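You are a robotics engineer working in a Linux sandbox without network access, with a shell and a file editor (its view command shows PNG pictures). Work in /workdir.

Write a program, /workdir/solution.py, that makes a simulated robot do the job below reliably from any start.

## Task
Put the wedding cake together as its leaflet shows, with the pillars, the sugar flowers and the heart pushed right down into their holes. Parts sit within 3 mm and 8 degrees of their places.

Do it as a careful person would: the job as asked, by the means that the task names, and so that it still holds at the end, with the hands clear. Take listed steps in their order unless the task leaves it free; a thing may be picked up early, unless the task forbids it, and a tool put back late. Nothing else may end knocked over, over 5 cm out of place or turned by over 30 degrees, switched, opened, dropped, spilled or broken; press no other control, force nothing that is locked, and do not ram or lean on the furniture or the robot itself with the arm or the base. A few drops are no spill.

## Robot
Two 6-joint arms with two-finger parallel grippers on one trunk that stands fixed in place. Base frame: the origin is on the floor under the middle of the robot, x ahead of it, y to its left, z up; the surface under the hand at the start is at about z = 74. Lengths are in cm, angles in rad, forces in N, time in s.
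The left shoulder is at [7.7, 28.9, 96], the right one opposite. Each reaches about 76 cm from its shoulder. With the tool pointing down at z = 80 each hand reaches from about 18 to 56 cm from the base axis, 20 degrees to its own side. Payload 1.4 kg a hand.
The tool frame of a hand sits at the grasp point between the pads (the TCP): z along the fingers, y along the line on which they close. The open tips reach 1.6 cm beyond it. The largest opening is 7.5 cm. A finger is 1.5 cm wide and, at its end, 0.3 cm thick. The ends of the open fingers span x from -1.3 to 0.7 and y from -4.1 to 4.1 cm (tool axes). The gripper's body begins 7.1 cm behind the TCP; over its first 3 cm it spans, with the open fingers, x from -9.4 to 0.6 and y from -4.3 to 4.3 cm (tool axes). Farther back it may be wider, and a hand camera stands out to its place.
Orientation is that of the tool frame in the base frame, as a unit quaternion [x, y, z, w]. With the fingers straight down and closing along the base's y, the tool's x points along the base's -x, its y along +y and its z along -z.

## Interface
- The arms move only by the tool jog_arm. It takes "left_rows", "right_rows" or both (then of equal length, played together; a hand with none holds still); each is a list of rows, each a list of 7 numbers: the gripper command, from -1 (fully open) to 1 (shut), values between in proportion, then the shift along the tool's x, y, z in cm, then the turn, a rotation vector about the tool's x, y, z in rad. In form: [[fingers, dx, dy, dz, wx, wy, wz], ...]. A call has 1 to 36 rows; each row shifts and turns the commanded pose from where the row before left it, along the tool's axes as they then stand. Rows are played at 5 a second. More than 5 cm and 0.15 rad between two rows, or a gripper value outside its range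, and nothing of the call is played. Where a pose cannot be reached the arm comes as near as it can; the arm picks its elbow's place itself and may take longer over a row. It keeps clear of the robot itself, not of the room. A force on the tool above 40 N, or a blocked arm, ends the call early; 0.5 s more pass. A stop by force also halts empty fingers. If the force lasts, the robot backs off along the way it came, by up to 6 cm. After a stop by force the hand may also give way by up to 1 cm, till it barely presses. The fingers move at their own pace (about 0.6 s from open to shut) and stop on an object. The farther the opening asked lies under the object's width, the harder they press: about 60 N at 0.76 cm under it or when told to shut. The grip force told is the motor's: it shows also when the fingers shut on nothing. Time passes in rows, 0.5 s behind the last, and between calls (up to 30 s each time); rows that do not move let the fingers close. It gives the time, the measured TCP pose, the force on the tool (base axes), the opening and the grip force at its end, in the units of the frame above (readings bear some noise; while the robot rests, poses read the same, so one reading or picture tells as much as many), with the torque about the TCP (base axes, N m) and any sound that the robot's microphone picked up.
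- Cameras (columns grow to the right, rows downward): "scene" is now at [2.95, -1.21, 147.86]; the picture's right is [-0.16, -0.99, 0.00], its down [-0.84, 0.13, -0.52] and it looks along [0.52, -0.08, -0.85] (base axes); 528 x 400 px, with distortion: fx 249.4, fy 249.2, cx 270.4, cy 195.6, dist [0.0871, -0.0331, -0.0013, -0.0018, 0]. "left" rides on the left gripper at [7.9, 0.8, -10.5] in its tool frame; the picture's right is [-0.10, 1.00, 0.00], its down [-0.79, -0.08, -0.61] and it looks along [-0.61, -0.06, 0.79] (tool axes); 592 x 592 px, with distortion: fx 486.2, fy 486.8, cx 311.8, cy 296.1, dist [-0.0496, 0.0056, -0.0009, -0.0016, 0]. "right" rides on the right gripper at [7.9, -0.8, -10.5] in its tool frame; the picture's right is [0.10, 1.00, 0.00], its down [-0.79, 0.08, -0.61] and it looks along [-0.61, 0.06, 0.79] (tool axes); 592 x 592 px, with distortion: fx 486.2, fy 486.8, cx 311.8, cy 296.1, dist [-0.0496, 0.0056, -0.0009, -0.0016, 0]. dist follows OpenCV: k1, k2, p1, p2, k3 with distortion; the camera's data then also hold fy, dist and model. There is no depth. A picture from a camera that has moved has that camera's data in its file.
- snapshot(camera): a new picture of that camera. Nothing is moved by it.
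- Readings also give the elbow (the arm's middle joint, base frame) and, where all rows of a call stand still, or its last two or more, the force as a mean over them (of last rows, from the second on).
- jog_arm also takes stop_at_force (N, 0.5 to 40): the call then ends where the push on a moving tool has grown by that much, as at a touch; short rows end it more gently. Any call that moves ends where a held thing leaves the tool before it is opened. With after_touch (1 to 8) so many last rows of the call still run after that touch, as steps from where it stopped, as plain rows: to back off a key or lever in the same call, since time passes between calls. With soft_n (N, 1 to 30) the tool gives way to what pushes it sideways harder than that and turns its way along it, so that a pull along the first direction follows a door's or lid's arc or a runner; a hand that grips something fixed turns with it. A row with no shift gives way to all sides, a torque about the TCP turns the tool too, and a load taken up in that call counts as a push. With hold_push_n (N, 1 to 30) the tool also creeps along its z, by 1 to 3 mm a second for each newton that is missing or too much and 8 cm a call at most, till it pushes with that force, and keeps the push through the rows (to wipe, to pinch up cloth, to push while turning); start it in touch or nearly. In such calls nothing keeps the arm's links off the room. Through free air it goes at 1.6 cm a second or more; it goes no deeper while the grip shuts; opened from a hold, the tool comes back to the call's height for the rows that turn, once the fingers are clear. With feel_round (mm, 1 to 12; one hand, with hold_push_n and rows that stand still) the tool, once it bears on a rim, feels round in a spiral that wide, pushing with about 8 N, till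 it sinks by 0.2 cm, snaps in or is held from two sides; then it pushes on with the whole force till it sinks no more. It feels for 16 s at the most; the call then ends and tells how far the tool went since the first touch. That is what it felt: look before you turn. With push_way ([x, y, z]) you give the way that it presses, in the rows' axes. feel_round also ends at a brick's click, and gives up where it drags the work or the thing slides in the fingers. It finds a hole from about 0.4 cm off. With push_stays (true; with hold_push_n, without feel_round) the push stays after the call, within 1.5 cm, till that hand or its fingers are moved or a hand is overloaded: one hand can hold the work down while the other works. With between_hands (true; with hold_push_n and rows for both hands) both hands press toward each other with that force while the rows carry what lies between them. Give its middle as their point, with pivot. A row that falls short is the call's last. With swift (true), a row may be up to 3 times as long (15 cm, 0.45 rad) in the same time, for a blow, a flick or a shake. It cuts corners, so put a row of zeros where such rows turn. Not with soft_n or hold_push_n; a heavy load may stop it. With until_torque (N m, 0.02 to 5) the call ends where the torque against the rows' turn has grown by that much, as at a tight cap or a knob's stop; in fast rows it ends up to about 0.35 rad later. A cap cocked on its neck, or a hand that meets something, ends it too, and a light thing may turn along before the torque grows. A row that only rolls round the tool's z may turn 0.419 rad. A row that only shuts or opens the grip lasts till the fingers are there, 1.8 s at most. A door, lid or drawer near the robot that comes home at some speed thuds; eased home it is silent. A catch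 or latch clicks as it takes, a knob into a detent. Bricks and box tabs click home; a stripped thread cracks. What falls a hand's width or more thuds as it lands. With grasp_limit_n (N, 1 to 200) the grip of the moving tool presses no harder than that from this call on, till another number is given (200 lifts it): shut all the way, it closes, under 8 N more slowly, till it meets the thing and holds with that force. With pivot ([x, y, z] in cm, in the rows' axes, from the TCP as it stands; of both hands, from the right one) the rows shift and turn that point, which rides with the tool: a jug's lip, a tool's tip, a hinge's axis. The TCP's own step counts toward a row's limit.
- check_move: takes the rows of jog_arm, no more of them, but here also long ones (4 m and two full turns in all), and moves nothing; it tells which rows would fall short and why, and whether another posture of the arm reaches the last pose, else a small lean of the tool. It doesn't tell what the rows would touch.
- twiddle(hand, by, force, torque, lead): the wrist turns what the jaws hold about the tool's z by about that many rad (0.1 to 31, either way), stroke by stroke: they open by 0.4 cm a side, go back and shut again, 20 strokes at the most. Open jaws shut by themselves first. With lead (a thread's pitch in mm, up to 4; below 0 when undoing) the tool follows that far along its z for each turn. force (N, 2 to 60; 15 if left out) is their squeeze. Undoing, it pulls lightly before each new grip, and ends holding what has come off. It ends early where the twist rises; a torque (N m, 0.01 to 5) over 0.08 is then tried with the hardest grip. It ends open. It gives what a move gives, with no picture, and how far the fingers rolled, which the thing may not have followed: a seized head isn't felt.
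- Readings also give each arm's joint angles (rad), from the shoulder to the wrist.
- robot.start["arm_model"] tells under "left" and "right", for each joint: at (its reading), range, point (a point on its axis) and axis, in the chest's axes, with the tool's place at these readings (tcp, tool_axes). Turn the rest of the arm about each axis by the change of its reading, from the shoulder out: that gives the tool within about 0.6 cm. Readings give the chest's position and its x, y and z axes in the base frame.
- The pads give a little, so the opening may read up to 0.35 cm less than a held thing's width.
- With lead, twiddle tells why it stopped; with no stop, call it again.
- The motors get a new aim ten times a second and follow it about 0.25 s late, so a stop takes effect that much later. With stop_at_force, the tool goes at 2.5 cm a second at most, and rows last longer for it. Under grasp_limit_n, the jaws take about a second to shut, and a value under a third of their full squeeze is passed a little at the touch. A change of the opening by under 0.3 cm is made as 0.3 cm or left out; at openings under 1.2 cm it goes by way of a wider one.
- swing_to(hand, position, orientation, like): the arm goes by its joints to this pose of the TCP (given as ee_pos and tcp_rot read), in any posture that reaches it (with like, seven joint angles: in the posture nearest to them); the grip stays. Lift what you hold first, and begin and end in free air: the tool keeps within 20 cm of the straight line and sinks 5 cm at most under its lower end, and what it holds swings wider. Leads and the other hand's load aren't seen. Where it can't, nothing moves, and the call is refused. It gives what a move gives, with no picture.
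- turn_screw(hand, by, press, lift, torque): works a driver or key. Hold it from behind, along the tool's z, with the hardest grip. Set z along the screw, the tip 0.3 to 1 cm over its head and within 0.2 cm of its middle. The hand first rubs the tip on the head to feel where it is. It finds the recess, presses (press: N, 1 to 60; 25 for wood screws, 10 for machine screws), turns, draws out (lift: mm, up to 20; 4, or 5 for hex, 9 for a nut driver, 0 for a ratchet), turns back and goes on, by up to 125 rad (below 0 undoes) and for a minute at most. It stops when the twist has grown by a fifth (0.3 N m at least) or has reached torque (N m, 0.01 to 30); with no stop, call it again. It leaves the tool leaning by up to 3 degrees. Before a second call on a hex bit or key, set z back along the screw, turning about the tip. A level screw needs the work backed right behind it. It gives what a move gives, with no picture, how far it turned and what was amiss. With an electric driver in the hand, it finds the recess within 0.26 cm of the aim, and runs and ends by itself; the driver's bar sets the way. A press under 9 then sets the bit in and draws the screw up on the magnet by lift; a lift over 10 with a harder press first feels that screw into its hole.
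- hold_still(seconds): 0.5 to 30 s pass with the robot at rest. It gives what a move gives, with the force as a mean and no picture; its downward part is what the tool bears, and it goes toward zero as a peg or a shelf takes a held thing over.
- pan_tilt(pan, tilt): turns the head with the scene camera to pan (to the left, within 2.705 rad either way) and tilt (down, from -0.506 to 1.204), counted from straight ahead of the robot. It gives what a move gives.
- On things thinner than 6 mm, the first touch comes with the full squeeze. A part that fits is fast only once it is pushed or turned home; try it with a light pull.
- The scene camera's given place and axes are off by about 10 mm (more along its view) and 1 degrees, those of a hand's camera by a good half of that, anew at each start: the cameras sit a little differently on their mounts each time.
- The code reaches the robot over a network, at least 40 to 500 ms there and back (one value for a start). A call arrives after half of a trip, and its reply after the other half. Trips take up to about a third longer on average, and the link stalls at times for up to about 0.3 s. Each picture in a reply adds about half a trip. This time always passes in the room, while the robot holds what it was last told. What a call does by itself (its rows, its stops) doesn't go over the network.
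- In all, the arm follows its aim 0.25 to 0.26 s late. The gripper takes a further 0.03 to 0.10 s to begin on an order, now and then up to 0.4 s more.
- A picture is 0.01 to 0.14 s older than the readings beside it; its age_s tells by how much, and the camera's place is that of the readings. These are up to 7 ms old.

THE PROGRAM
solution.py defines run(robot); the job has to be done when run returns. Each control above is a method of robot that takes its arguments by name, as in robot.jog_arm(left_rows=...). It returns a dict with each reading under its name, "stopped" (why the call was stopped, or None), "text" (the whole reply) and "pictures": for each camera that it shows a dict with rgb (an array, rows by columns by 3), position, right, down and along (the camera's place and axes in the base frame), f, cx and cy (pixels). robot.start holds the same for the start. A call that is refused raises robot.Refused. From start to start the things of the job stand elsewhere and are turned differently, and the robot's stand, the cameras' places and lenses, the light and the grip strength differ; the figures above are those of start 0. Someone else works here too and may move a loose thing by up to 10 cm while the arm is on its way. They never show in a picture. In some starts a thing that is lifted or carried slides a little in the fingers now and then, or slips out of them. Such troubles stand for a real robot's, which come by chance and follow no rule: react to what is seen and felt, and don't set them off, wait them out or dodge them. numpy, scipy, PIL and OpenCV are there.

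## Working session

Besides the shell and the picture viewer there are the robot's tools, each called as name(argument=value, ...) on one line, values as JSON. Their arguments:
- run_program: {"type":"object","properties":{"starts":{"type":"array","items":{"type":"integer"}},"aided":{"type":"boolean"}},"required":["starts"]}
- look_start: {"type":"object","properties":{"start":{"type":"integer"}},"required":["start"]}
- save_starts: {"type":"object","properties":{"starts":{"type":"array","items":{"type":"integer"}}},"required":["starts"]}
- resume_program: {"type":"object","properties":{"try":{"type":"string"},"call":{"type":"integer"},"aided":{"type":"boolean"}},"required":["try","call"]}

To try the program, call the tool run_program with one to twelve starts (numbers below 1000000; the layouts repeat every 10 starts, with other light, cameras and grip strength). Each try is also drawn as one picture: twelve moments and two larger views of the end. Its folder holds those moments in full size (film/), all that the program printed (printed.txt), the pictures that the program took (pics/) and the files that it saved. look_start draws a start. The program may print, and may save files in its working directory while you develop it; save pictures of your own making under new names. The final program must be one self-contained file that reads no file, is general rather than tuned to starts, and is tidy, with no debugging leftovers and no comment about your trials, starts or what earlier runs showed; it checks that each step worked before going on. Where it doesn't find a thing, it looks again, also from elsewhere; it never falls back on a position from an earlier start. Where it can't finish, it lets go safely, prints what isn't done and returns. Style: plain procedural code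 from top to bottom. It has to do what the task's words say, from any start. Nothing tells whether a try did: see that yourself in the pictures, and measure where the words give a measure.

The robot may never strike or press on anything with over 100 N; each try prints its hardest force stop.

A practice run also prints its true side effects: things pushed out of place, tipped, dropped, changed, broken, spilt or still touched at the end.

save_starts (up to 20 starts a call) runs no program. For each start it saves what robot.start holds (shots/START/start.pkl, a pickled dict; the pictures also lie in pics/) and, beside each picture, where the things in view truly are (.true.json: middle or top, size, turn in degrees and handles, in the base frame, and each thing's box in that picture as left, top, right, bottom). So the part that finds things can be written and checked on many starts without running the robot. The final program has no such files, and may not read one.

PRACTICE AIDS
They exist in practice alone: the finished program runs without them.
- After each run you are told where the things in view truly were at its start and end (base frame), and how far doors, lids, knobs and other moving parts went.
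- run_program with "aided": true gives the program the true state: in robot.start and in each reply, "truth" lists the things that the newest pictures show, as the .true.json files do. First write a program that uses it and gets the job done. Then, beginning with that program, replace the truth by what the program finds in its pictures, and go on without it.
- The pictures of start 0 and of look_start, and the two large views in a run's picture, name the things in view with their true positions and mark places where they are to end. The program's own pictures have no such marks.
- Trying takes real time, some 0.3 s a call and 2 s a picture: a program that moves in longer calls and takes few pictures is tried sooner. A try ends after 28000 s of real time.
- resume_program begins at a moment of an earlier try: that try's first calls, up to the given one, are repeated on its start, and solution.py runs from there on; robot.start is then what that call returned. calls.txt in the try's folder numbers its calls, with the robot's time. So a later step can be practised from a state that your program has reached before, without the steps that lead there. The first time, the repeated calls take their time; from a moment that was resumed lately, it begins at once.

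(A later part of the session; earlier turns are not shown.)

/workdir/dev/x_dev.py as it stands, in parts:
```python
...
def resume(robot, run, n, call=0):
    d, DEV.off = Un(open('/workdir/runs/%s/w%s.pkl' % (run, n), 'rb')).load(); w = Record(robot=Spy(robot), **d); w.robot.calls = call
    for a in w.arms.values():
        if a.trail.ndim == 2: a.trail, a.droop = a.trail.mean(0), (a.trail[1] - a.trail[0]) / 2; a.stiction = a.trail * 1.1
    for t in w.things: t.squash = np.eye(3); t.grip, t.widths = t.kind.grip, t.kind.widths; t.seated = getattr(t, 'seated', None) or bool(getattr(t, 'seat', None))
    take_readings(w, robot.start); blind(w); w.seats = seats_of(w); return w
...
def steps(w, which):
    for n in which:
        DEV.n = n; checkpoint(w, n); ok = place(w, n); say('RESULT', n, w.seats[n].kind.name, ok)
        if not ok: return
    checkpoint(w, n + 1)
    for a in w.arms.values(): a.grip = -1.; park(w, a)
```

```bash
cd /workdir && cat dev/c55_see.py dev/c6_start.py
```

```text
# ---------------------------------------------------------------- seeing the parts

# Each colour as log(red / green) and log(blue / green), counted from the table's own.
PALETTE = np.array([(GREEN, 0, 0), (BLUE, 0, 0.2), (LEAF, -0.13, -0.45), (WHITE, 0.13, 0.04), (WHITE, 0.21, -0.01),
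                    (WOOD, 0.28, -0.15), (WOOD, 0.38, -0.28), (YELLOW, 0.11, -0.3), (YELLOW, 0.25, -0.55),
                    (YELLOW, 0.5, -0.9), (PINK, 0.47, 0.12), (PINK, 0.68, 0.28), (RED, 1.2, 0.15)], np.float32)


def own_hand(view):
    """Where the hand hides the camera's picture."""
    mask = np.zeros(view.rgb.shape[:2], np.uint8)
    finger = np.array([(x, view.gap / 2 + y, z + 0.3) for z, r, xs in FINGER
                       for x in (xs[0] - r, xs[-1] + r) for y in (0, 2 * r)])
    palm = np.array([(x, y, z) for x in (-9.4, 0.6) for y in (-7, 0, 7) for z in (-9, -6.4)])
    for points in (finger, finger * [1, -1, 1], palm):
        cv2.fillConvexPoly(mask, cv2.convexHull(np.int32(project(view, view.tool_pos + points @ view.tool_rot.T))), 1)
    return cv2.dilate(mask, np.ones((5, 5), np.uint8)) > 0


def table_colour(views, cake):
    points = np.vstack([ring(radius, np.arange(90, 225, 3.0)) for radius in (13.5, 15, 16.5)]) + [*cake[:2], TABLE_Z]
    values = np.vstack([sample(view, points[None], view.rgb * ~own_hand(view)[..., None])[0] for view in views])
    return np.median(np.log(values[values.min(1) > 20] + 4), axis=0)


def colours(view):
    """Each pixel's colour; 0 where the hand is in the way."""
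    if view.colours is None:
        logs = np.log(cv2.GaussianBlur(view.rgb, (0, 0), 0.7) + np.float32(4)) - np.float32(view.arm.table_colour)
        red, green, blue = logs[..., :1], logs[..., 1:2], logs[..., 2:]
        unlike = (red - green - PALETTE[:, 1]) ** 2 + (blue - green - PALETTE[:, 2]) ** 2
        unlike[(red[..., 0] > 0.42) | (view.rgb[..., 0] > 248), :3] = 9
        view.colours = PALETTE[unlike.argmin(-1), 0].astype(np.uint16)
        view.colours[logs.max(-1) < -1.8] = DARK
        view.colours[own_hand(view)] = 0
    return view.colours


def match(view, thing, reach=0.0):
    """Slide the thing's drawn outline over the picture: the shift across the line of sight, quality and share seen."""
    middle, frame = middle_of(thing), frame_of(thing)
    depth = (middle - view.pos) @ view.rot[:, 2]
    centre = project(view, middle)
    if depth < 6 or np.abs(centre - 296).max() > 300:
        return np.zeros(3), 0.0, 0.0
    scale = min(1.0, 4.0 * depth / view.matrix[0, 0] * (2 + 7 / thing.kind.spot[1]))
    per_cm = scale * view.matrix[0, 0] / depth
    pieces = [(colour, thing.foot + points @ frame.T) for colour, points in thing.kind.looks]
    pieces.sort(key=lambda piece: -norm(piece[1].mean(0) - view.pos))
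    outlines = [scale * project(view, points) for _, points in pieces]
    rim, slack = int((0.3 + 0.12 * thing.kind.spot[1]) * per_cm) + 1, int(reach * per_cm)
    corner = np.vstack(outlines).min(0) - rim - 1
    size = np.int32(np.minimum(np.vstack(outlines).max(0) - corner + rim + 2, 500))
    drawn = np.zeros(size[::-1], np.uint8)
    for number, outline in enumerate(outlines, 1):
        cv2.fillConvexPoly(drawn, cv2.convexHull(np.int32(8 * (outline - corner))), number, shift=3)
    seen = cv2.warpAffine(colours(view), np.column_stack([scale * np.eye(2), slack - corner]),
                          tuple(size + 2 * slack), flags=cv2.INTER_NEAREST)
    score, shown, whole = 0, 0, 1e-6
    for number, (colour, _) in enumerate(pieces, 1):
        inside = (drawn == number).astype(np.float32)
        around = cv2.dilate(inside, cv2.getStructuringElement(cv2.MORPH_ELLIPSE, (2 * rim + 1,) * 2))
        around *= drawn == 0 if (drawn[around > inside] == 0).any() else drawn != number
        if inside.any() and around.any():
            pattern = np.float32((inside / inside.sum() - around / around.sum()) * np.sqrt(inside.sum()))
            signs = np.float32(np.select([seen & colour > 0, (seen == 0) | (seen == LEAF)], [1, 0], -1))
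            score += cv2.matchTemplate(signs, pattern, cv2.TM_CCORR) if slack else np.array([[(signs * pattern).sum()]])
            shown += (np.abs(pattern) * (seen[slack:slack + size[1], slack:slack + size[0]] > 0)).sum()
            whole += np.abs(pattern).sum()
    if shown < 0.3 * whole:
        return np.zeros(3), 0.0, 0.0
    steps = np.moveaxis(np.mgrid[-slack:slack + 1, -slack:slack + 1][::-1], 0, -1)
    score = score / shown - 0.06 * (norm(steps) / max(slack, 1)) ** 2
    best = np.unravel_index(score.argmax(), score.shape)
    weight = np.maximum(score - score[best] + 0.04, 0) * (norm(steps - steps[best]) < 0.3 * per_cm)
    ray = unit(straighten(view, centre + (steps * weight[..., None]).sum((0, 1)) / weight.sum() / scale)[0] @ view.rot.T)
    return view.pos + ray * ((middle - view.pos) @ ray) - middle, float(score[best]), float(shown / whole)


def support_at(world, point):
    """The height of what lies under a point."""
    solids = solids_of(world, [thing for thing in world.things if thing.seated and thing.kind in TIERS])
    return max([TABLE_Z] + [solid[-1] for solid in solids if solid[-1] < point[2]
                            and distance_to([solid], point * [1, 1, 0] + (solid[-1] - 0.1) * UP) < 0])


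def resting_height(world, thing):
    """Where the thing's middle is if it rests on what is under it, or stands in its holder."""
    kind, support = thing.kind, support_at(world, middle_of(thing) + 0.5 * UP)
    if thing.axis[2] > 0.95:
        sunk = {PILLAR.name: 2.9, COLLAR.name: 0, TOP_TIER.name: 0, MIDDLE_TIER.name: 0}.get(kind.name, kind.depth)
        return support + kind.middle - sunk * (support > 76.5)
    points = np.vstack([points for _, points in kind.looks]) - kind.middle * UP
    return support - (points @ frame_of(thing)[2]).min()


def centre_on(world, thing, views, reach, trust):
    """Shift the thing to where the views show it. `trust` is how much its resting height counts against a view."""
    shifts, qualities, shares = map(np.array, zip(*[match(view, thing, reach) for view in views]))
    weights = shares ** 2 * np.maximum(qualities, 0) ** 3
    rise = resting_height(world, thing) - middle_of(thing)[2]
    rays = unit([middle_of(thing) - view.pos for view in views])
    across = np.eye(3) - rays[:, :, None] * rays[:, None, :]
    level = np.outer(UP, UP) * trust * (weights.max() + 1e-3) / (1 + (rise / 0.8) ** 4)
    move = np.zeros(3)
    for _ in range(3):
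        fair = weights / (1 + (norm(apply(across, shifts - move)) / 0.5) ** 2)
        move = np.linalg.solve((fair[:, None, None] * across).sum(0) + level + 1e-3 * np.eye(3), fair @ shifts + level @ UP * rise)
    thing.foot = thing.foot + move
    doubts = np.minimum(norm(apply(across, shifts - move)) ** 2, 1) * 0.3
    weights = shares ** 2 * np.maximum(qualities, 0.25)
    thing.quality = weights @ (qualities - doubts) / (weights.sum() + 0.1)
    return shares > 0


def posed(thing, axis, yaw):
    """The thing turned about its middle."""
    return make_thing(thing.kind, middle_of(thing) - thing.kind.middle * unit(axis), axis, yaw)


def agreement(thing, views, shifts):
    """How well the thing fits the views as it is, each view with its own small error."""
    fits = np.array([match(view, make_thing(thing.kind, thing.foot + shift, thing.axis, thing.yaw))[1:]
                     for view, shift in zip(views, shifts)])
    weights = fits[:, 1] ** 2 * (np.maximum(fits[:, 0], 0) + 0.2)
    return weights @ fits[:, 0] / (weights.sum() + 0.15)


def poses_of(kind):
    """The ways (axis, yaw) in which a part can rest, in groups of about the same height, and a doubt for each."""
    around = ring(1, np.arange(0, 360, 20))
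    if kind in FLOWERS:
        tilted = [(np.sin(tilt) * way + np.cos(tilt) * UP, 0) for tilt in np.radians([69, 92, 120, 148]) for way in around]
        return [([(UP, 0)], 0.0), ([(-UP, 0)] + tilted, 0.05)]
    if kind is HEART:
        return [([(UP, yaw) for yaw in HEADINGS[:18:2]], 0.0), ([(way, np.arctan2(way[1], way[0])) for way in around], 0.2)]
    if kind is PILLAR:
        return [([(UP, 0)], 0.0), ([(way, 0) for way in around], 0.1)]
    return [([(UP, 0)], 0.0)]


def fit_thing(world, rough, views, reach):
    """The pose, near this one, in which the part best fits the views."""
    kind, best = rough.kind, rough
    views = [view for view, shown in zip(views, centre_on(world, rough, views, reach, 0.05)) if shown]
    if rough.quality < 0.12:
        return rough
    views = sorted(views, key=lambda view: -np.prod(match(view, rough, 0.6)[1:]))[:5]
    ray, rough.quality = middle_of(rough) - views[0].pos, 0.0
    for poses, doubt in poses_of(kind):
        thing = posed(rough, *poses[0])
        rise = resting_height(world, thing) - middle_of(thing)[2]
        if abs(rise) > 2.6:
            continue
        thing.foot += ray * rise / ray[2]
        centre_on(world, thing, views, 0.7, 2.0)
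        for step in (0, 0.2, 0.1, 0.05) * (len(poses) > 1):
            if step and kind is HEART and thing.axis[2] > 0.9:
                poses = [(UP, thing.yaw + way) for way in (0, -step, step)]
            elif step:
                ways = ring(step, np.arange(0, 360, 60 if kind in FLOWERS else 90)) @ tipped_to(thing.axis).T
                poses = [(thing.axis + way * [1, 1, kind in FLOWERS], thing.yaw) for way in (0 * UP, *ways)
                         if thing.axis[2] + way[2] < 0.45]
            shifts = [match(view, thing, 0.5)[0] for view in views]
            thing = max((posed(thing, *pose) for pose in poses), key=lambda trial: agreement(trial, views, shifts))
        centre_on(world, thing, views, 0.6, 2.0)
        thing.quality -= doubt
        best = max(best, thing, key=lambda thing: thing.quality)
    return best


def top_view(views, grid, z, colour):
    """The share of the views that show this colour at each grid point on the level z."""
    hits, count = 0, 0.6
    for view in views:
        points = grid + z * UP
        pixels = np.float32(project(view, points))
        seen = cv2.remap(colours(view), pixels[..., 0], pixels[..., 1], cv2.INTER_NEAREST)
        weight = (seen > 0) * np.maximum(unit(view.pos - points)[..., 2], 0) ** 2
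        hits, count = hits + weight * (seen & colour > 0), count + weight
    return np.float32(hits / count)


def grid_around(x, y, length, width):
    """Points 0.4 apart; rows run along x and columns along y."""
    xs, ys = np.meshgrid(np.arange(x - length, x + length, 0.4), np.arange(y - width, y + width, 0.4), indexing="ij")
    return np.stack([xs, ys, 0 * xs], -1)


def stands_out(picture, length, width, rounding, rim, yaw=0.0):
    """How much more of the picture lies in a rounded box than in a rim around it, at each grid point."""
    half = 0.4 * np.ceil((np.hypot(length, width) + rounding + rim) / 0.4)
    beside = distance_to([(0, 0, yaw, length, width, rounding, 999)], grid_around(0, 0, half + 0.2, half + 0.2) + [0.2, 0.2, 200])
    inside, around = beside < 0, (beside > 0.3) & (beside < rim)
    return cv2.filter2D(picture, -1, np.float32(inside / inside.sum() - around / around.sum()), borderType=cv2.BORDER_CONSTANT)


def find_box(picture, grid, length, width, yaws):
    """The x, y and yaw of the box with these half sides that stands out best in a top view."""
    scores = np.array([stands_out(picture, length, width, 0, 2.5, yaw) for yaw in yaws])
    best, row, column = np.unravel_index(scores.argmax(), scores.shape)
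    return (*grid[row, column, :2], yaws[best])


def find_fixtures(world, views):
    """The flower block, the pillar rack and the leaflet, which leans back from its foot."""
    grid = grid_around(*world.cake[:2], 25, 62)
    for name, colour, length, width, top in (("block", BLUE, 8.5, 10.5, 77.2), ("rack", WOOD, 9.0, 3.0, 77.4)):
        picture = np.minimum(top_view(views, grid, TABLE_Z, colour), top_view(views, grid, top, colour))
        world.fixtures[name] = [(*find_box(picture, grid, length, width, np.arange(-1.56, 1.57, 0.06)), length, width, 0, top)]
    paper = top_view(views, grid, TABLE_Z, WHITE | WOOD) - top_view(views, grid, TABLE_Z, GREEN | BLUE)
    paper[norm(grid[..., :2] - world.cake[:2]) < 13] = -0.5
    x, y, yaw = find_box(paper[50:-8], grid[50:], 3.0, 21.0, np.arange(-0.36, 0.37, 0.04))
    world.fixtures["leaflet"] = [(x + (back + 7) * np.cos(yaw), y + (back + 7) * np.sin(yaw), yaw, 10, 22.3, 0, top)
                                 for back, top in ((0, 77), (1.4, 80), (2.9, 84), (4.8, 89), (7.3, 95), (10, 102))]
    world.fixtures["unknown"] = [(45, 0, 0, 30, 70, 0, 87)]


def overlap(a, b):
    """Whether two things would take the same room."""
    reach = [thing.kind.spot[1] for thing in (a, b)]
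    offset = middle_of(a) - middle_of(b)
    return norm(offset[:2]) < 0.75 * sum(reach) and abs(offset[2]) < 1.5 + sum(reach)


def missing(world, kind):
    return kind.count - sum(thing.kind is kind for thing in world.things)


def find_parts(world, views, grid, on_cake=()):
    """Add the missing parts that the views show within the grid, on the table and at these levels on the cake."""
    fixtures = solids_of(world, [thing for thing in world.things if thing.seated])
    on_table = cv2.blur(top_view(views, grid, TABLE_Z, GREEN | BLUE), (25, 25)) > 0.12
    found = []
    for kind in KINDS:
        if not missing(world, kind):
            continue
        colour, radius, levels = kind.spot
        levels += () if colour & WHITE else on_cake
        scores = np.array([stands_out(top_view(views, grid, z, colour), 0, 0, radius, 1 + radius / 4)
                           * (norm(grid[..., :2] - world.cake[:2]) < 10 if z in on_cake else on_table)
                           * (distance_to(fixtures, grid + z * UP) > 0) for z in levels])
        guesses = []
        if kind is PILLAR:
            x, y, yaw = world.fixtures["rack"][0][:3]
            guesses = [np.array([x + slot * np.cos(yaw), y + slot * np.sin(yaw), levels[-1]]) for slot in (-6, 0, 6)]
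        while len(guesses) < missing(world, kind) + 3 + 4 * (colour & YELLOW > 0) and scores.max() > 0.12:
            level, row, column = np.unravel_index(scores.argmax(), scores.shape)
            scores[:, norm(grid - grid[row, column]) < 1.6 * radius + 0.3] = 0
            guesses.append(grid[row, column] + levels[level] * UP)
        for middle in guesses:
            thing = make_thing(kind, middle - kind.middle * UP)
            if not any(overlap(thing, other) for other in world.things):
                found.append(fit_thing(world, thing, views, 1.2))
    for thing in sorted(found, key=lambda thing: -thing.quality):
        if thing.quality > 0.3 and missing(world, thing.kind) and not any(overlap(thing, other) for other in world.things):
            world.things.append(thing)
    say('  candidates', [(t.kind.name, middle_of(t), float(t.quality)) for t in found if t.quality > .2 and not any(t is o for o in world.things)])  #D


# ---------------------------------------------------------------- getting ready

def cake_in(view):
    """The cake's x, y and yaw from three holes: for the pillars, in them or for the buds; None if it doesn't show."""
    spots = dark_spots(view)
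    for z, width, radius in ((CAKE_TOP, 1.7, 4.6), (PILLAR_TOP, 1.05, 4.6), (MIDDLE_TOP, 0.6, -4.5)):
        _, places, widths = holes_on_level(view, z, spots)
        for trio in combinations(places[np.abs(np.log(widths / width)) < 0.3], 3):
            cubes = ((trio - np.mean(trio, 0)) @ [1, 1j, 0] / radius) ** 3
            if np.abs(cubes - cubes.mean()).max() < 0.45 and 0.6 < abs(cubes.mean()) < 1.6:
                return np.array([*np.mean(trio, 0)[:2], np.angle(cubes.mean()) / 3])
    return None


def look_down(world, target, distance):
    """A picture of the target from as nearly above as the nearer arm can take it; None if it can't get there."""
    arm = world.arms[HANDS[int(target[1] < 0)]]
    park(world, other_arm(world, arm))
    q, rays, distances = viewpoints(world, arm, np.array(target), 0.85 * distance, 1.4 * distance, (-0.2, -0.1))
    scores = -2 * rays[:, 2] - np.abs(np.log(distances / distance)) + ease_of(q) - 0.2 * norm(q[:, 4:])
    return None if travel_to_best(world, arm, q, scores) is None else look(world, arm)


def search_cake(world):
    for x, y in ((48, 0), (38, -1), (58, 0), (48, 20), (48, -20), (35, 25), (35, -25), (58, 25), (58, -25)):
        view = look_down(world, (x, y, CAKE_TOP), 38)
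        cake = view and cake_in(view)
        if cake is not None:
            return cake
    return None


def sight_cake(world, arm, count=12):
    """Take pictures of the bottom tier from postures that differ as much as they can."""
    middle, random = np.array([*world.cake[:2], CAKE_TOP]), world.random.uniform
    facing = np.arctan2(*(middle - arm.base)[1::-1])
    rots = leaning(facing + random(-0.9, 0.9, 1500), random(-0.2, 0.8, 1500), random(-0.8, 0.8, 1500))
    rays = apply(rots @ arm.cam_rot, unit(random([-0.1, -0.25, 1], [0.1, -0.08, 1], (1500, 3))))
    q = joints_for(arm, middle - rays * random(21, 33, (1500, 1)) - rots @ arm.cam_pos, rots)
    q = q[(clearance(world, arm, q) > 2) & (joint_room(q) > 0.15) & (np.nan_to_num(q[:, 2]) > 0.4) & (rays[:, 2] < -0.55)]
    chosen, views = [0] * (len(q) > 0), []
    while 0 < len(chosen) < count:
        chosen.append(norm(q[:, None] - q[chosen]).min(1).argmax())
    while chosen:
        nearest = min(chosen, key=lambda i: norm(q[i] - arm.q))
        chosen.remove(nearest)
        if travel(world, arm, q[nearest]):
            views.append(look(world, arm))
            add_sight(world, views[-1], 4.5)
    if views:
        arm.tips, arm.table_colour = find_fingertips(views), table_colour(views, world.cake)


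def set_cake(world, cake):
    """Note where the cake stands, with all that sits on it."""
    for thing in world.things:
        if thing.seated:
            thing.foot = turn(2, cake[2] - world.cake[2]) @ (thing.foot - world.cake * [1, 1, 0]) + cake * [1, 1, 0]
    world.cake, world.fixtures["cake"] = cake, [(*cake, 0, 0, 9.9, CAKE_TOP), (*cake, 0, 0, 12, 75.2)]


def follow_cake(world):
    """Look whether the cake has been moved."""
    for x, y in world.cake[:2] + [(0, 0), (-7, 0), (0, 8), (0, -8)]:
        view = look_down(world, (x, y, CAKE_TOP + 4), 36)
        cake = view and cake_in(view)
        say('  follow cake', cake, world.cake)  #D
        if cake is not None:
            if norm((cake - world.cake) * [1, 1, 8]) > 0.8:
                set_cake(world, cake)
            return


def get_ready(world):
    """Find the bottom tier and calibrate both arms on it. Tells whether that worked."""
    world.fixtures["unknown"] = [(45, 0, 0, 25, 70, 0, 88), (67, 0, 0, 20, 70, 0, 101)]
    for arm in world.arms.values():
        take_over(world, arm)
    for arm in world.arms.values():
        park(world, arm)
    for _ in range(3):
        world.cake = world.cake_guess = search_cake(world)
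        if world.cake is None:
            continue
        world.fixtures["unknown"][1] = (world.cake[0] + 28, 0, 0, 20, 70, 0, 101)
        for arm in world.arms.values():
            arm.sights = []
            park(world, other_arm(world, arm))
            sight_cake(world, arm)
        if min(len(arm.sights) for arm in world.arms.values()) >= 8 and calibrate(world) < 5:
            set_cake(world, world.cake)
            return True
    return False


def scan(world, places, distance):
    views = [look_down(world, (x, y, TABLE_Z + 2), distance) for x, y in places]
    return [view for view in views if view]


def sweep(world, xs, ys, distance):
    """Pictures of the table on both sides of the cake, row by row."""
    return scan(world, [world.cake[:2] + [x, side * y] for side in (-1, 1) for row, y in enumerate(ys)
                        for x in xs[::(-1) ** row]], distance)


def survey(world):
    """Find the table's extent, the fixtures and the parts."""
    views = sweep(world, (-13, 5), (9, 22, 36, 48), 38)
    find_fixtures(world, views)
    views += sweep(world, (-16, -3, 9), (15, 31, 47), 32)
    grid = grid_around(*world.cake[:2], 25, 62)
    world.table = cv2.convexHull(np.float32(grid[cv2.blur(top_view(views, grid, TABLE_Z, GREEN), (7, 7)) > 0.7][:, :2]))
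    del world.fixtures["unknown"]
    find_parts(world, views, grid)


def find_again(world, kind, near=None):
    """Search for missing parts of a kind: round the place where one was last seen, then all over the table."""
    on_cake = (CAKE_TOP + 1.2, MIDDLE_TOP + 1.2)
    say('  FIND AGAIN', kind.name, near, missing(world, kind))  #D
    if near is not None and missing(world, kind):
        places = np.maximum(near[:2] + ring(7, (45, 135, 225, 315))[:, :2], [22, -99])
        find_parts(world, scan(world, places, 32), grid_around(*near[:2], 16, 16), on_cake)
    if missing(world, kind):
        shift = world.random.uniform(-3, 3)
        views = sweep(world, np.array([-16, -3, 10]) + shift, np.array([5, 17, 29, 41, 53]) + shift, 32)
        find_parts(world, views, grid_around(*world.cake[:2], 25, 62), on_cake)
```

```bash
cd /workdir && cat dev/c7_aim.py dev/c8_fetch.py; cat dev/e32.py dev/e33.py dev/e34.py; cat dev/lg dev/o
```

```text
# ---------------------------------------------------------------- measuring a held part

def sample(view, points, picture=None):
    """A picture's values at base-frame points (rows, columns, 3)."""
    pixels = project(view, points).astype(np.float32)
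    picture = view.rgb if picture is None else picture
    return cv2.remap(picture.astype(np.float32), pixels[..., 0], pixels[..., 1], cv2.INTER_LINEAR)


def find_hole(view, hole, width, reach):
    """Where, on its level, a dark round hole shows near the place where it is expected; None if it doesn't."""
    step = width / 30
    reach *= norm(hole - view.pos) / max(view.pos[2] - hole[2], 1.0)
    span = step * np.arange(-int(reach / step) - 26, int(reach / step) + 27)
    points = hole + np.stack([*np.meshgrid(span, span), np.zeros((len(span), len(span)))], -1)
    grey = sample(view, points).mean(2)
    radius = np.hypot(*np.mgrid[-24:25, -24:25])
    inside, outside = (np.float32(m / m.sum()) for m in (radius < 15, (radius > 15) & (radius < 23)))
    contrast = cv2.filter2D(np.log(grey + 10), -1, outside - inside)
    rays = unit(points - view.pos)
    aside = norm(np.cross(rays, hole - view.pos)) * norm(hole - view.pos) / max(view.pos[2] - hole[2], 1.0) / reach
    best = np.unravel_index(np.where(aside < 1, contrast * (1 - 0.3 * aside ** 2), 0).argmax(), grey.shape)
    if contrast[best] < 0.25 or grey[norm(points - points[best]) < 0.6 * width].min() == 0:
        return None
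    weight = np.maximum(contrast - 0.8 * contrast[best], 0) * (norm(points - points[best]) < width / 2)
    return (points * weight[..., None]).sum((0, 1)) / weight.sum()


def hole_shift(view, holes, width, reach):
    """How far, across the line of sight, these holes are from where the picture shows them; None if none shows."""
    shifts = []
    for hole in holes:
        seen = find_hole(view, hole, width, reach) if view.pos[2] > hole[2] + 2.5 else None
        if seen is not None:
            ray = unit(seen - view.pos)
            shifts.append(hole - seen - ray * ((hole - seen) @ ray))
    if not shifts:
        return None
    typical = min(shifts, key=lambda shift: norm(shifts - shift).sum() + 0.5 * norm(shift))
    return np.mean([shift for shift in shifts if norm(shift - typical) < 0.25], 0)


def tier_turn(tier, views):
    """By how much the middle tier is turned from its supposed yaw, going by the holes in its top; None if none shows."""
    frame, total = frame_of(tier), 0
    seen = []
    for view in views:
        local = Record(**dict(vars(view), pos=(view.pos - tier.foot) @ frame, rot=frame.T @ view.rot))
        _, places, widths = holes_on_level(local, BUD_HOLES[0, 2])
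        spokes = places @ frame.T @ np.linalg.inv(tier.squash) @ frame @ [1, 1j, 0]
        seen.append(spokes[(np.abs(np.abs(spokes) - 4.5) < 0.8) & (np.abs(np.log(widths / 0.6)) < 0.5)])
    rough = np.angle(-np.sum(np.concatenate(seen) ** 3)) / 3
    holes = BUD_HOLES @ [1, 1j, 0] * np.exp(1j * rough)
    for spokes in seen:
        which, hole = np.nonzero(np.abs(spokes[:, None] - holes) < 1.0)
        total += spokes[which] @ holes[hole].conj() - spokes[which].sum() * holes[hole].conj().sum() / (len(hole) + 0.02)
    return rough + np.angle(total) if abs(total) > 0.1 else None


def outline_of(view, thing, axis):
    """Pixels along the outline of the thing's lower end, but for its top, and the outline's direction at each."""
    circles = np.vstack([ring(radius, np.arange(0, 360, 6)) + height * UP for height, radius in thing.kind.edge])
    pixels = project(view, thing.foot + circles @ tipped_to(axis).T)
    starts = cv2.convexHull(np.float32(pixels), returnPoints=False)[:, 0]
    ends = np.roll(starts, -1)
    sides = pixels[ends] - pixels[starts]
    lengths = norm(sides) * (np.minimum(starts, ends) < len(pixels) - 60) * np.where(np.maximum(starts, ends) < 60, 1.7, 1)
    marks = np.linspace(0, lengths.sum(), 122)[1:-1]
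    which = np.searchsorted(np.cumsum(lengths), marks)
    share = (np.cumsum(lengths)[which] - marks) / lengths[which]
    return pixels[ends[which]] - share[:, None] * sides[which], np.arctan2(*sides[which].T[::-1])


def trace(view, thing, reach):
    """Find the thing's outline near where it is expected: its shift across the line of sight, its axis, and how clear it is."""
    foot, tilts = thing.foot, np.arange(-0.2, 0.21, 0.025)
    ray = unit(foot - view.pos)
    slack, centre = int(reach * view.matrix[0, 0] / norm(foot - view.pos)) + 2, project(view, foot)
    logs = cv2.GaussianBlur(np.log(view.rgb + np.float32(10)), (0, 0), 0.8)
    down, right = np.gradient(logs, axis=(0, 1))
    edges = [np.pad(np.sqrt(norm(down * np.cos(angle) - right * np.sin(angle)).clip(0, 0.12)), 2 * slack + 1, constant_values=0.08)
             for angle in np.arange(8) * np.pi / 8]
    axes = rotation(np.outer(tilts, ray)) @ thing.axis
    scores = np.zeros((len(axes), 2 * slack + 1, 2 * slack + 1))
    for score, trial in zip(scores, axes):
        pixels, angles = outline_of(view, thing, trial)
        for (column, row), angle in zip(np.rint(pixels + slack + 1).clip(0, 593 + 2 * slack).astype(int), angles):
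            score += edges[int(round(angle * 8 / np.pi)) % 8][row:row + len(score), column:column + len(score)] / len(pixels)
    steps = np.stack(np.meshgrid(*[np.arange(-slack, slack + 1)] * 2), -1)
    scores -= 0.035 * (norm(steps) / slack) ** 2 + 0.25 * tilts[:, None, None] ** 2
    best = np.unravel_index(scores.argmax(), scores.shape)
    near = norm(steps - steps[best[1:]])
    weights = np.maximum(scores - scores[best] + 0.012, 0) * (near < 4)
    seen = unit(straighten(view, centre + (weights[..., None] * steps).sum((0, 1, 2)) / weights.sum())[0] @ view.rot.T)
    return view.pos + seen * norm(foot - view.pos) - foot, unit(weights.sum((1, 2)) @ axes), scores[best] - np.median(scores)


def pink_ends(view, points, way, reach):
    """How far along this way from each point the picture turns from pink to something else, and how clearly."""
    steps = np.arange(-reach - 0.5, reach + 0.3, 0.025)
    signs = np.select([colours(view) & (PINK | RED) > 0, colours(view) > 0], [1, -1], 0)
    seen = sample(view, points[:, None] + steps[:, None] * way, signs)
    drops = np.array([np.correlate(line, np.append(np.full(20, 0.025), np.full(12, -0.5 / 12))) for line in seen])
    offsets = steps[20:len(drops[0]) + 20] - 0.012
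    return offsets[(drops - 0.1 * (offsets / reach) ** 2).argmax(1)], drops.max(1)


def trace_ribbon(view, tier, reach):
    """Find a tier by its ribbon: its shift across the line of sight, its axis, and how clear it is."""
    (height, radius), axis = tier.kind.ribbon, tier.axis
    middle = tier.foot + height * axis
    ray = unit(middle - view.pos)
    side = unit(np.cross(axis, ray))
    for _ in range(3):
        frame = tier.squash @ tipped_to(axis)
        eye = np.linalg.solve(frame, view.pos - middle)
        angles = np.arctan2(eye[1], eye[0]) + np.arccos(radius / norm(eye[:2])) * np.linspace(-1, 1, 41)
        arc = ring(radius, np.degrees(angles)) @ frame.T
        rises, clear = pink_ends(view, middle + arc[3:-3], axis, reach)
        design = np.column_stack([np.ones(35), -arc[3:-3]])
        fit = least_squares(lambda x: np.append((design @ x - rises) * (clear > 0.7), 1.5 * x[1:]),
                            np.zeros(4), loss="soft_l1", f_scale=0.04).x
        middle, axis = middle + fit[0] * axis, unit(axis + fit[1:])
        ends = [pink_ends(view, middle + end - np.outer(np.linspace(0.25, 0.65, 5), axis), np.sign(end @ side) * side, reach)
                for end in arc[[0, -1]]]
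        widening = [np.median(offsets) for offsets, _ in ends]
        middle = middle + side * np.sign(arc[0] @ side) * (widening[0] - widening[1]) / 2
    shift = middle - height * axis - tier.foot
    clarity = min(np.median(clear), *(np.median(drops) for _, drops in ends)) * (abs(sum(widening)) < 0.7)
    DEV.wide = sum(widening)  #D
    return shift - ray * (shift @ ray), axis, clarity - 0.55


# ---------------------------------------------------------------- fetching a part

def forget(world, thing):
    world.things = [other for other in world.things if other is not thing]


def loose(world, kind):
    return [thing for thing in world.things if thing.kind is kind and not thing.seated]


def look_round(world, arm, target, distance, count, without=None, steepness=0.8):
    """Pictures of the target from sides that differ as much as they can."""
    park(world, other_arm(world, arm))
    q, rays, distances = viewpoints(world, arm, target, distance, distance + 12)
    scores = 2 * np.minimum(open_view(world, arm, target, rays, without), 0.8) - 0.07 * distances + 0.5 * ease_of(q) \
        - 2 * np.abs(rays[:, 2] + steepness) + 3
    views = []
    while len(views) < count:
        best = travel_to_best(world, arm, q, scores - 0.2 * norm(q - arm.q))
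        if best is None:
            break
        views.append(look(world, arm))
        scores -= 3 * np.exp(-(norm(rays - rays[best]) / 0.55) ** 2)
    return views


def inspect(world, arm, thing):
    """Look closely at how a part lies. Gives it as it is now, or None if it isn't there."""
    arm.grip = -1.0
    views = look_round(world, arm, middle_of(thing), 18 + 1.5 * thing.kind.spot[1], 3, thing)
    forget(world, thing)
    seen = fit_thing(world, make_thing(thing.kind, thing.foot, thing.axis, thing.yaw), views, 2.0) if views else None
    for v in views: keep(v, 'inspect', thing=dev_thing(seen))  #D
    say('  inspect', arm.name, dev_thing(seen), 'was', middle_of(thing), dev_truth(world, seen))  #D
    if not seen or seen.quality < 0.3 or any(overlap(seen, other) for other in world.things):
        return None
    if seen.kind is MIDDLE_TIER:
        seen.yaw = tier_turn(make_thing(MIDDLE_TIER, seen.foot), views)
        say('  yaw', seen.yaw and np.degrees(seen.yaw))  #D
        if seen.yaw is None:
            return None
    world.things.append(seen)
    return seen


def holds(arm):
    """Whether the fingers are stopped at about the width of their load."""
    least, most = arm.load.widths
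    return max(least - 0.4, 0.2) < arm.gap < 1.15 * most + 0.3


def let_go(world, arm, extra=1.0):
    """Open the fingers a little and draw back along them."""
    arm.load, arm.weight = None, 0.0
    set_opening(world, arm, arm.gap + extra)
    slide(world, arm, arm.pos - 4.5 * arm.rot[:, 2], arm.rot, 0.35)


def grip(world, arm, thing, rot, in_sight=True):
    """Take the part and lift it clear. Tells whether the hand holds it."""
    kind = thing.kind
    arm.grip = 1 - open_gap(thing) / 3.75
    if not park(world, other_arm(world, arm)) \
            or not travel(world, arm, joints_for(arm, grip_point(thing) - rot @ PINCH - 4.5 * rot[:, 2], rot)):
        say('  no route')  #D
        return False
    for back in (2.0, 0.0):
        if in_sight:
            view = look(world, arm)
            shift, quality, _ = match(view, thing, 1.0)
            keep(view, 'last', thing=dev_thing(thing)); say('  last look', shift, quality, _)  #D
            if quality < 0.25 and back:
                return False
            thing.foot = thing.foot + shift * (quality > 0.25)
        slide(world, arm, grip_point(thing) - rot @ PINCH - back * rot[:, 2], rot, 0.25)
    miss = nudge(world, arm, PINCH, grip_point(thing), 0.12, 0.15, 4)
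    say('  at grip', -miss, arm.force)  #D
    if norm(miss) > 0.6:
        let_go(world, arm, 0)
        return False
    for squeeze in (6, kind.squeeze) if kind is MIDDLE_TIER else (kind.squeeze,):
        set_opening(world, arm, 0, squeeze)
        take_readings(world, world.robot.hold_still(seconds=1.5 if kind in TIERS else 0.5))
    frame = rot.T @ frame_of(thing)
    pinch = (grip_point(thing) - arm.pos) @ arm.rot * [1, 0, 1]
    arm.load = Record(kind=kind, foot=pinch - thing.grip * frame[:, 2], frame=frame, widths=thing.widths)
    if holds(arm):
        arm.weight = kind.weight
        top, rot = arm.pos + lift_for(world, thing) * UP, arm.rot
        slide(world, arm, top + 0.5 * UP, rot, 0.25)
        if arm.pos[2] < top[2] - 0.5:
            slide(world, arm, top + 1.5 * UP, rot, 0.25)
    keep(look(world, arm), 'lifted'); say('  lifted gap', arm.gap, 'lean', np.arctan2(-frame[0, 2], -frame[2, 2]), 'pinch', pinch, dev_truth(world, held(arm)))  #D
    if holds(arm):
        forget(world, thing)
        return True
    let_go(world, arm, open_gap(thing) - arm.gap)
    return False


def free_spots(world, room):
    """Places on the table with so much room round them, spread over it."""
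    points = grid_around(*world.cake[:2], 24, 55)[::3, ::3].reshape(-1, 3) + TABLE_Z * UP
    inside = np.array([cv2.pointPolygonTest(world.table, tuple(point[:2]), True) for point in points])
    solids = [(*solid[:-1], 999) for solid in solids_of(world, world.things)]
    spare = np.minimum(distance_to(solids, points + 200 * UP), inside - 1) - room
    scores = np.where(spare > 0, np.minimum(spare, 2.5) - 0.1 * norm(points[:, :2] - [32, 0]), -99)
    spots = []
    while len(spots) < 10 and scores.max() > -99:
        spots.append(points[scores.argmax()])
        scores[norm(points - spots[-1]) < 7] = -99
    return spots


def lay_down(world, arm, merits):
    """Put the held part on the table so that it can be taken anew, in a better way."""
    load, kind = arm.load, arm.load.kind
    headings, leans = (a.ravel() for a in np.meshgrid(HEADINGS[::2], np.radians(np.arange(-50, 66, 5.0))))
    rest = np.pi / 2 if kind in (HEART, PILLAR) else LYING * (kind in FLOWERS)
    rots = leaning(headings, leans) if rest else turn(2, HEADINGS) @ load.frame.T
    axes, width = rots @ load.frame[:, 2], load.widths[1]
    tilts = np.arccos(axes[:, 2].clip(-1, 1))
    points = np.vstack([points for _, points in kind.looks] + [0 * UP]) - kind.middle * UP
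    heights = 0.15 - np.array([(points @ tipped_to(axis)[2]).min() for axis in axes])
    middle, options = load.foot + kind.middle * load.frame[:, 2], []
    for spot in free_spots(world, kind.spot[1] + 1.8):
        pos = spot + heights[:, None] * UP - rots @ middle
        steps = ((0, 0, width + 1.5), (3, 0, width), (0, 4.5, width + 1.5))
        scores = 0.3 * rate(world, arm, pos, rots, steps) - 3 * np.abs(tilts - rest + 0.1 * (kind in FLOWERS))
        scores[rate(world, arm, pos, rots, steps) < 0.8] = -99
        for _ in range(6 if rest else 1):
            best = scores.argmax()
            if scores[best] < -50:
                break
            way = unit(axes[best] * [1, 1, 0])
            thing = posed(make_thing(kind, spot), np.sin(rest) * way + np.cos(rest) * UP, np.arctan2(way[1], way[0]))
            thing.foot[2] += resting_height(world, thing) - middle_of(thing)[2]
            options.append((scores[best] + max(best_grasp(world, thing, merits).score, -2), thing, pos[best], rots[best]))
            scores[unit(axes * [1, 1, 0]) @ way > 0.8] = -99
    if options:
        scores, things, pos, rots = zip(*options)
        best = travel_to_best(world, arm, joints_for(arm, np.array(pos) + 3 * UP, np.array(rots)), np.array(scores) - max(scores))
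        if best is not None:
            slide(world, arm, pos[best] + 0.5 * UP, rots[best], 0.3)
            nudge(world, arm, 0 * UP, pos[best], 0.4, 0.12, 3)
            say('  lay down', dev_thing(things[best]), 'score', scores[best], 'tilt', np.degrees(np.arccos((rots[best] @ load.frame)[2, 2])), 'n', len(options), arm.pos - pos[best])  #D
            let_go(world, arm, 1.5)
            world.things.append(things[best])
            return
    say('  NO LAY DOWN', len(options))  #D
    let_go(world, arm)


def plan_fetch(world, things, merits):
    """The best grip on any of these parts: one that leads to the seat (`direct`), or else one for laying it down anew."""
    for rank, planner in enumerate((lambda world, thing: best_grasp(world, thing, merits), grasp_to_lay_down, grasp_in_corner)):
        plan = max((planner(world, thing) for thing in things), key=lambda plan: plan.score)
        plan.direct, plan.rank = rank == 0, rank
        if plan.score > 0:
            break
    return plan


def fetch(world, seat):
    """Get a part for the seat into a hand that can put it there. Gives that arm, or None."""
    kind, merits = seat.kind, seat_merits(world, seat)
    say('FETCH', kind.name, seat.point, {h: m.max(1).round(1) for h, m in merits.items()})  #D
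    for _ in range(10):
        things = loose(world, kind)
        if not things:
            find_again(world, kind)
            continue
        plan = plan_fetch(world, [thing for thing in things if thing.foot[2] > CAKE_TOP - 1] or things, merits)
        arm = plan.arm if plan.score > -4 else world.arms[HANDS[int(plan.thing.foot[1] < 0)]]
        thing, rank = inspect(world, arm, plan.thing), plan.rank
        if not thing:
            find_again(world, kind, middle_of(plan.thing))
            continue
        plan = plan_fetch(world, [thing], merits)
        if plan.rank > rank and plan_fetch(world, loose(world, kind), merits).rank < plan.rank:
            continue
        say('  plan', plan.score, plan.rank, plan.score > -4 and plan.arm.name + str(plan.rank or '') + 's' * (plan.grip == 1), 't', world.reply['time_s'])  #D
        if plan.score > -4:
            thing.grip, thing.widths = plan.grip, plan.widths
            if grip(world, plan.arm, thing, plan.rot):
                if plan.direct:
                    return plan.arm
                lay_down(world, plan.arm, merits)
            thing.grip, thing.widths = kind.grip, kind.widths
    return None
def run(robot):
    DEV.tries = 3
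    steps(resume(robot, '038_start32', 9, 623), range(13, 19))
def run(robot):
    w = resume(robot, '038_start32', 9, 623); seat = w.seats[13]; arm = w.arms['left']
    thing = inspect(w, arm, loose(w, MIDDLE_TIER)[0]); plan = plan_fetch(w, [thing], seat_merits(w, seat)); rot = plan.rot
    arm.grip = 1 - 2.6 / 3.75; travel(w, arm, joints_for(arm, grip_point(thing) - rot @ PINCH - 4.5 * rot[:, 2], rot))
    slide(w, arm, grip_point(thing) - rot @ PINCH, rot, .25); nudge(w, arm, PINCH, grip_point(thing), .1, .15, 3)
    def see(tag):
        v = keep(look(w, arm), 'dent'); _, P, W = holes_on_level(v, 80.7); P = P[(norm(P[:, :2] - thing.foot[:2]) < 5.5) & (np.abs(np.log(W / .6)) < .6)]
        say(tag, 'gap', arm.gap, 'gf', w.reply['left_grip_force'], [(P[i] - thing.foot)[:2] for i in range(len(P))], [float(norm(a - b)) for a, b in combinations(P, 2)], dev_truth(w, thing))
    see('start')
    for g in (1.15, 1.1, 1.05, 1.0, 1.0, .95, .95, .9, .9, .85):
        set_opening(w, arm, 1.7, 200); set_opening(w, arm, g); see('shut %.2f' % g); take_readings(w, w.robot.hold_still(seconds=1.5)); say('    later', arm.gap, w.reply['left_grip_force'])
        if g < .97: set_opening(w, arm, 1.7); take_readings(w, w.robot.hold_still(seconds=1.)); see('  open')
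    set_opening(w, arm, 3)
    slide(w, arm, arm.pos - 5 * rot[:, 2], rot, .3)
def run(robot):
    w = resume(robot, '038_start32', 9, 623); seat = w.seats[13]; arm = w.arms['left']
    thing = inspect(w, arm, loose(w, MIDDLE_TIER)[0]); plan = plan_fetch(w, [thing], seat_merits(w, seat)); rot = plan.rot
    arm.grip = 1 - 2.6 / 3.75; travel(w, arm, joints_for(arm, grip_point(thing) - rot @ PINCH - 4.5 * rot[:, 2], rot))
    slide(w, arm, grip_point(thing) - rot @ PINCH, rot, .25); nudge(w, arm, PINCH, grip_point(thing), .1, .15, 3)
    def see(tag):
        v = keep(look(w, arm), 'dent'); _, P, W = holes_on_level(v, 80.7); P = P[(norm(P[:, :2] - thing.foot[:2]) < 5.5) & (np.abs(np.log(W / .6)) < .6)]
        say(tag, 'gap', arm.gap, 'gf', w.reply['left_grip_force'], [float(norm(a - b)) for a, b in combinations(P, 2)], dev_truth(w, thing))
    def wait(t): take_readings(w, w.robot.hold_still(seconds=t)); return (arm.gap, w.reply['left_grip_force'])
    see('start')
    for a, b in ((6, 8), (6, 9), (7, 9), (7, 10), (6, 10), (7, 10), (7, 11), (5, 11), (7, 12), (7, 13)):
        set_opening(w, arm, 0, a); r = [(arm.gap, w.reply['left_grip_force']), wait(.5), wait(1.)]
        set_opening(w, arm, 0, b); r += ['|', (arm.gap, w.reply['left_grip_force']), wait(.5), wait(2.)]
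        say(a, b, r); see('   shut'); set_opening(w, arm, 2.6); set_opening(w, arm, 2.6); wait(1.); see('   open')
    slide(w, arm, arm.pos - 5 * rot[:, 2], rot, .3)
#!/bin/bash
# newest log (or of run $1), optional grep pattern $2
cd /workdir; d=$(ls -d runs/${1:-}* | tail -1); grep -E "${2:-.}" $d/log.txt | cut -c1-${W:-200}
#!/bin/bash
cd /workdir; rm -f v/a.png; python3 -c "exec(open('/workdir/dev/off.py').read().replace('os.path.dirname(os.path.abspath(__file__))','\"/workdir/dev\"'));import sys;exec(sys.stdin.read())"
```

```bash
cd /workdir && cat > dev/e32.py <<'E'
def run(robot):
    steps(resume(robot, '043_start32', 15, 737), range(15, 19))
E
./mk dev/e32.py; grep CHECKPOINT runs/043_start32/log.txt; cat dev/off.py | head -80
```

```text
=== CHECKPOINT 13 call 623 t 1134.70 cpu 0.35
=== CHECKPOINT 14 call 679 t 1250.20 cpu 9.16
=== CHECKPOINT 15 call 737 t 1347.20 cpu 13.48
import sys,pickle,os
_d=os.path.dirname(os.path.abspath(__file__))
import glob as _g
for _f in [_d+'/c1_kin.py',_d+'/c15_parts.py']+sorted(_g.glob(_d+'/c[2-9]*_*.py'),key=lambda f:f.replace('_','!'))+[_d+'/x_dev.py']: exec(compile(open(_f).read(),_f,'exec'))
np.set_printoptions(precision=2,suppress=True,linewidth=200)
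_st=pickle.load(open(_d+'/../shots/0/start.pkl','rb'))
def records(run):
    f=open(f'{_d}/../runs/{run}/log.pkl','rb')
    while True:
        try: d=pickle.load(f)
        except EOFError: return
        yield from d if isinstance(d,list) else [d]
def load(run,tag=None,step=None):
    out=[]
    for d in records(run):
        if tag and d['tag'] not in tag.split() or step is not None and d['step'] not in np.atleast_1d(step): continue
        v=Record(**d); v.rgb=cv2.imdecode(v.png,1)
        if 'step' in d: v.rgb=np.ascontiguousarray(v.rgb[...,::-1])
        v.arm=None; v.colours=None
        if v.hand: v.arm=make_arm(_st,v.hand); set_errors(v.arm,v.errors); v.arm.table_colour=getattr(v,'table',None)
        out.append(v)
    return out
def show(ims,cols=3,name='a',scale=1,flip=False):
    ims=[np.ascontiguousarray(i[::-1,::-1]) if flip else i for i in ims]
    H=max(i.shape[0] for i in ims); W=max(i.shape[1] for i in ims)
    ims=[np.pad(i,((0,H-i.shape[0]),(0,W-i.shape[1]),(0,0))) for i in ims]
    while len(ims)%cols: ims.append(ims[0]*0)
    m=np.vstack([np.hstack(ims[i:i+cols]) for i in range(0,len(ims),cols)])
    if scale!=1: m=cv2.resize(m,None,fx=scale,fy=scale,interpolation=cv2.INTER_AREA if scale<1 else cv2.INTER_CUBIC)
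    cv2.imwrite(f'{_d}/../v/{name}.png',m[:,:,::-1])
RUNS=['032_start%d'%s for s in (20,21,22,23,24)]+['031_start15']+['032_start%d'%s for s in (26,27,28,29)]
def scene(run):
    V=load(run); a,b,cake=pickle.load(open(f'{_d}/../runs/{run}/cal2.pkl','rb')); T=[]
    for v in V[1:]: set_errors(v.arm,a if v.hand=='left' else b); place_view(v)
    for v in V:
        for t in v.truth or []:
            if not any(u['name']==t['name'] and norm(np.subtract(u['centre'],t['centre']))<.5 for u in T): T.append(dict(t))
    c=[t for t in T if t['name']=='bottom cake tier'][0]; a=cake[2]-np.radians(c['yaw']+90); c0=np.array([*c['centre'][:2],0])
    for t in T: t['p']=turn(2,a)@(t['centre']-c0)+[*cake[:2],0]; t['a']=np.radians(t['yaw'])+a
    return V[1:],cake,T,V[0]
import json
def pic_views(run, arms):
    out=[]; last={}
    for f in sorted(_g.glob(f'{_d}/../runs/{run}/pics/*.png')):
        h=f.split('_')[-1][:-4]
        if h=='scene' or '/000_' in f: continue
        d=json.load(open(f[:-4]+'.json')); arm=arms[h]
        v=Record(arm=arm,file=f,rgb=cv2.imread(f)[:,:,::-1],dist=np.array(d['dist'],float),matrix=np.array([[d['f'],0,d['cx']],[0,d['fy'],d['cy']],[0,0,1]]),pos=np.array(d['position']),rot=np.column_stack([d['right'],d['down'],d['along']]),gap=7.5)
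        rot=v.rot@arm.mount_rot.T; v.q=nominal_joints(arm,v.pos-rot@arm.mount_pos,rot); v.heading=np.sign(v.q-last.get(h,v.q)); last[h]=v.q; place_view(v); out.append(v)
    return out

def world_of(run):
    V,cake,T,H=scene(run)
    for h in HANDS:
        vs=[v for v in V if v.hand==h]; tc=table_colour(vs,cake)
        for v in vs: v.arm.table_colour=tc
    w=Record(cake=cake,things=[],fixtures=dict(cake=[(*cake[:2],0,0,0,9.9,82.2),(*cake[:2],0,0,0,12,75.2)]),random=np.random.default_rng(0))
    return w,V,T
COL={1:(40,90,50),2:(80,120,255),4:(255,255,255),8:(170,110,50),16:(0,255,0),32:(255,230,0),64:(255,100,200),128:(255,0,0),256:(30,30,30),0:(0,0,80)}
def paint(v):
    c=colours(v); im=np.zeros(c.shape+(3,),np.uint8)
    for k,x in COL.items(): im[c==k]=x
    return im
def overlay(v,things,im=None,col=(0,255,255)):
    im=v.rgb.copy() if im is None else im
    for t in things:
        if (middle_of(t)-v.pos)@v.rot[:,2]<6: continue
        for c,p in t.kind.looks: cv2.polylines(im,[cv2.convexHull(np.int32(8*project(v,t.foot+p@frame_of(t).T)))],True,{'collar':(255,0,0),'heart':(255,0,255),'rosebud':(0,0,255)}.get(t.kind.name,col),1,cv2.LINE_AA,3)
    return im
def layout(i):
    d=pickle.load(open(_d+'/layouts.pkl','rb'))[i]; K={k.name:k for k in KINDS}
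    w=Record(cake=d['cake'],fixtures=d['fixtures'],things=[make_thing(K[n],f,a,y) for n,f,a,y in d['things']],random=np.random.default_rng(0),arms={h:make_arm(_st,h) for h in HANDS},T=d['T'])
    for a,e in zip(w.arms.values(),d['errors']):
        set_errors(a,e); a.q=np.array([0.75*a.side,-0.3,1.6,1.4,0,0]); a.gap=7.5; a.pos,a.rot=true_pose(a,a.q)
    return w
def plan_picture(w,S=5):
    im=np.full((62*S,130*S,3),230,np.uint8); P=lambda p:(int((65-p[1])*S),int((80-p[0])*S))
    for name,ss in w.fixtures.items():
        for x,y,yaw,l,wd,r,top in ss:
            if r: cv2.circle(im,P((x,y)),int(r*S),(120,120,120),1)
```

resume_program(try="043_start32", call=737, aided=true)

```text
start 32: the program ran to its end; ended at 1642 s after 147 calls; force stops 0; side effects: none; picture: runs/044_start32/film.png
truly, at the start (base frame, cm): bottom cake tier middle [45.5, -5.0, 78.1], turned -90.0 degrees; middle cake tier middle [54.3, 17.5, 78.7], turned -75.0 degrees; top cake tier middle [39.0, 44.4, 76.6], turned -39.0 degrees; cake pillar middle [44.7, 33.6, 80.7], turned -94.0 degrees; pillar collar middle [28.5, 3.5, 74.8], turned -63.0 degrees; cake pillar middle [50.7, 33.1, 80.7], turned -94.0 degrees; pillar collar middle [27.7, -13.3, 74.8], turned -153.0 degrees; cake pillar middle [56.7, 32.7, 80.7], turned -94.0 degrees; pillar collar middle [37.6, 23.7, 74.8], turned -106.0 degrees; sugar rose middle [28.5, -42.4, 76.2], turned -42.0 degrees; sugar rose middle [51.3, -49.3, 76.2], turned 26.0 degrees; sugar rose middle [29.4, -50.6, 76.1], turned -25.0 degrees; sugar rose middle [26.7, -19.2, 76.2], turned -113.0 degrees; sugar rose middle [43.6, -55.1, 75.3], turned -152.0 degrees; sugar rose middle [43.8, -49.7, 76.2], turned 21.0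 degrees; sugar rosebud middle [27.0, -37.7, 76.0], turned 91.0 degrees
truly, at the end (base frame, cm): middle cake tier middle [45.6, -5.0, 91.5], turned -90.0 degrees; top cake tier middle [45.7, -5.0, 95.9], turned -110.0 degrees; sugar rose middle [28.5, -42.4, 76.2], turned -42.0 degrees; sugar rose middle [29.4, -50.6, 76.1], turned -25.0 degrees; sugar rose middle [43.6, -55.1, 75.3], turned -152.0 degrees; sugar rosebud middle [41.0, -5.0, 92.9], turned -180.0 degrees; sugar rosebud middle [47.9, -1.0, 92.9], turned -108.0 degrees; heart topper middle [45.7, -5.0, 99.7], turned -92.0 degrees; flower holder middle [39.0, -32.5, 75.6], turned -90.0 degrees; leaflet middle [63.1, -39.5, 87.3], turned -90.0 degrees
```

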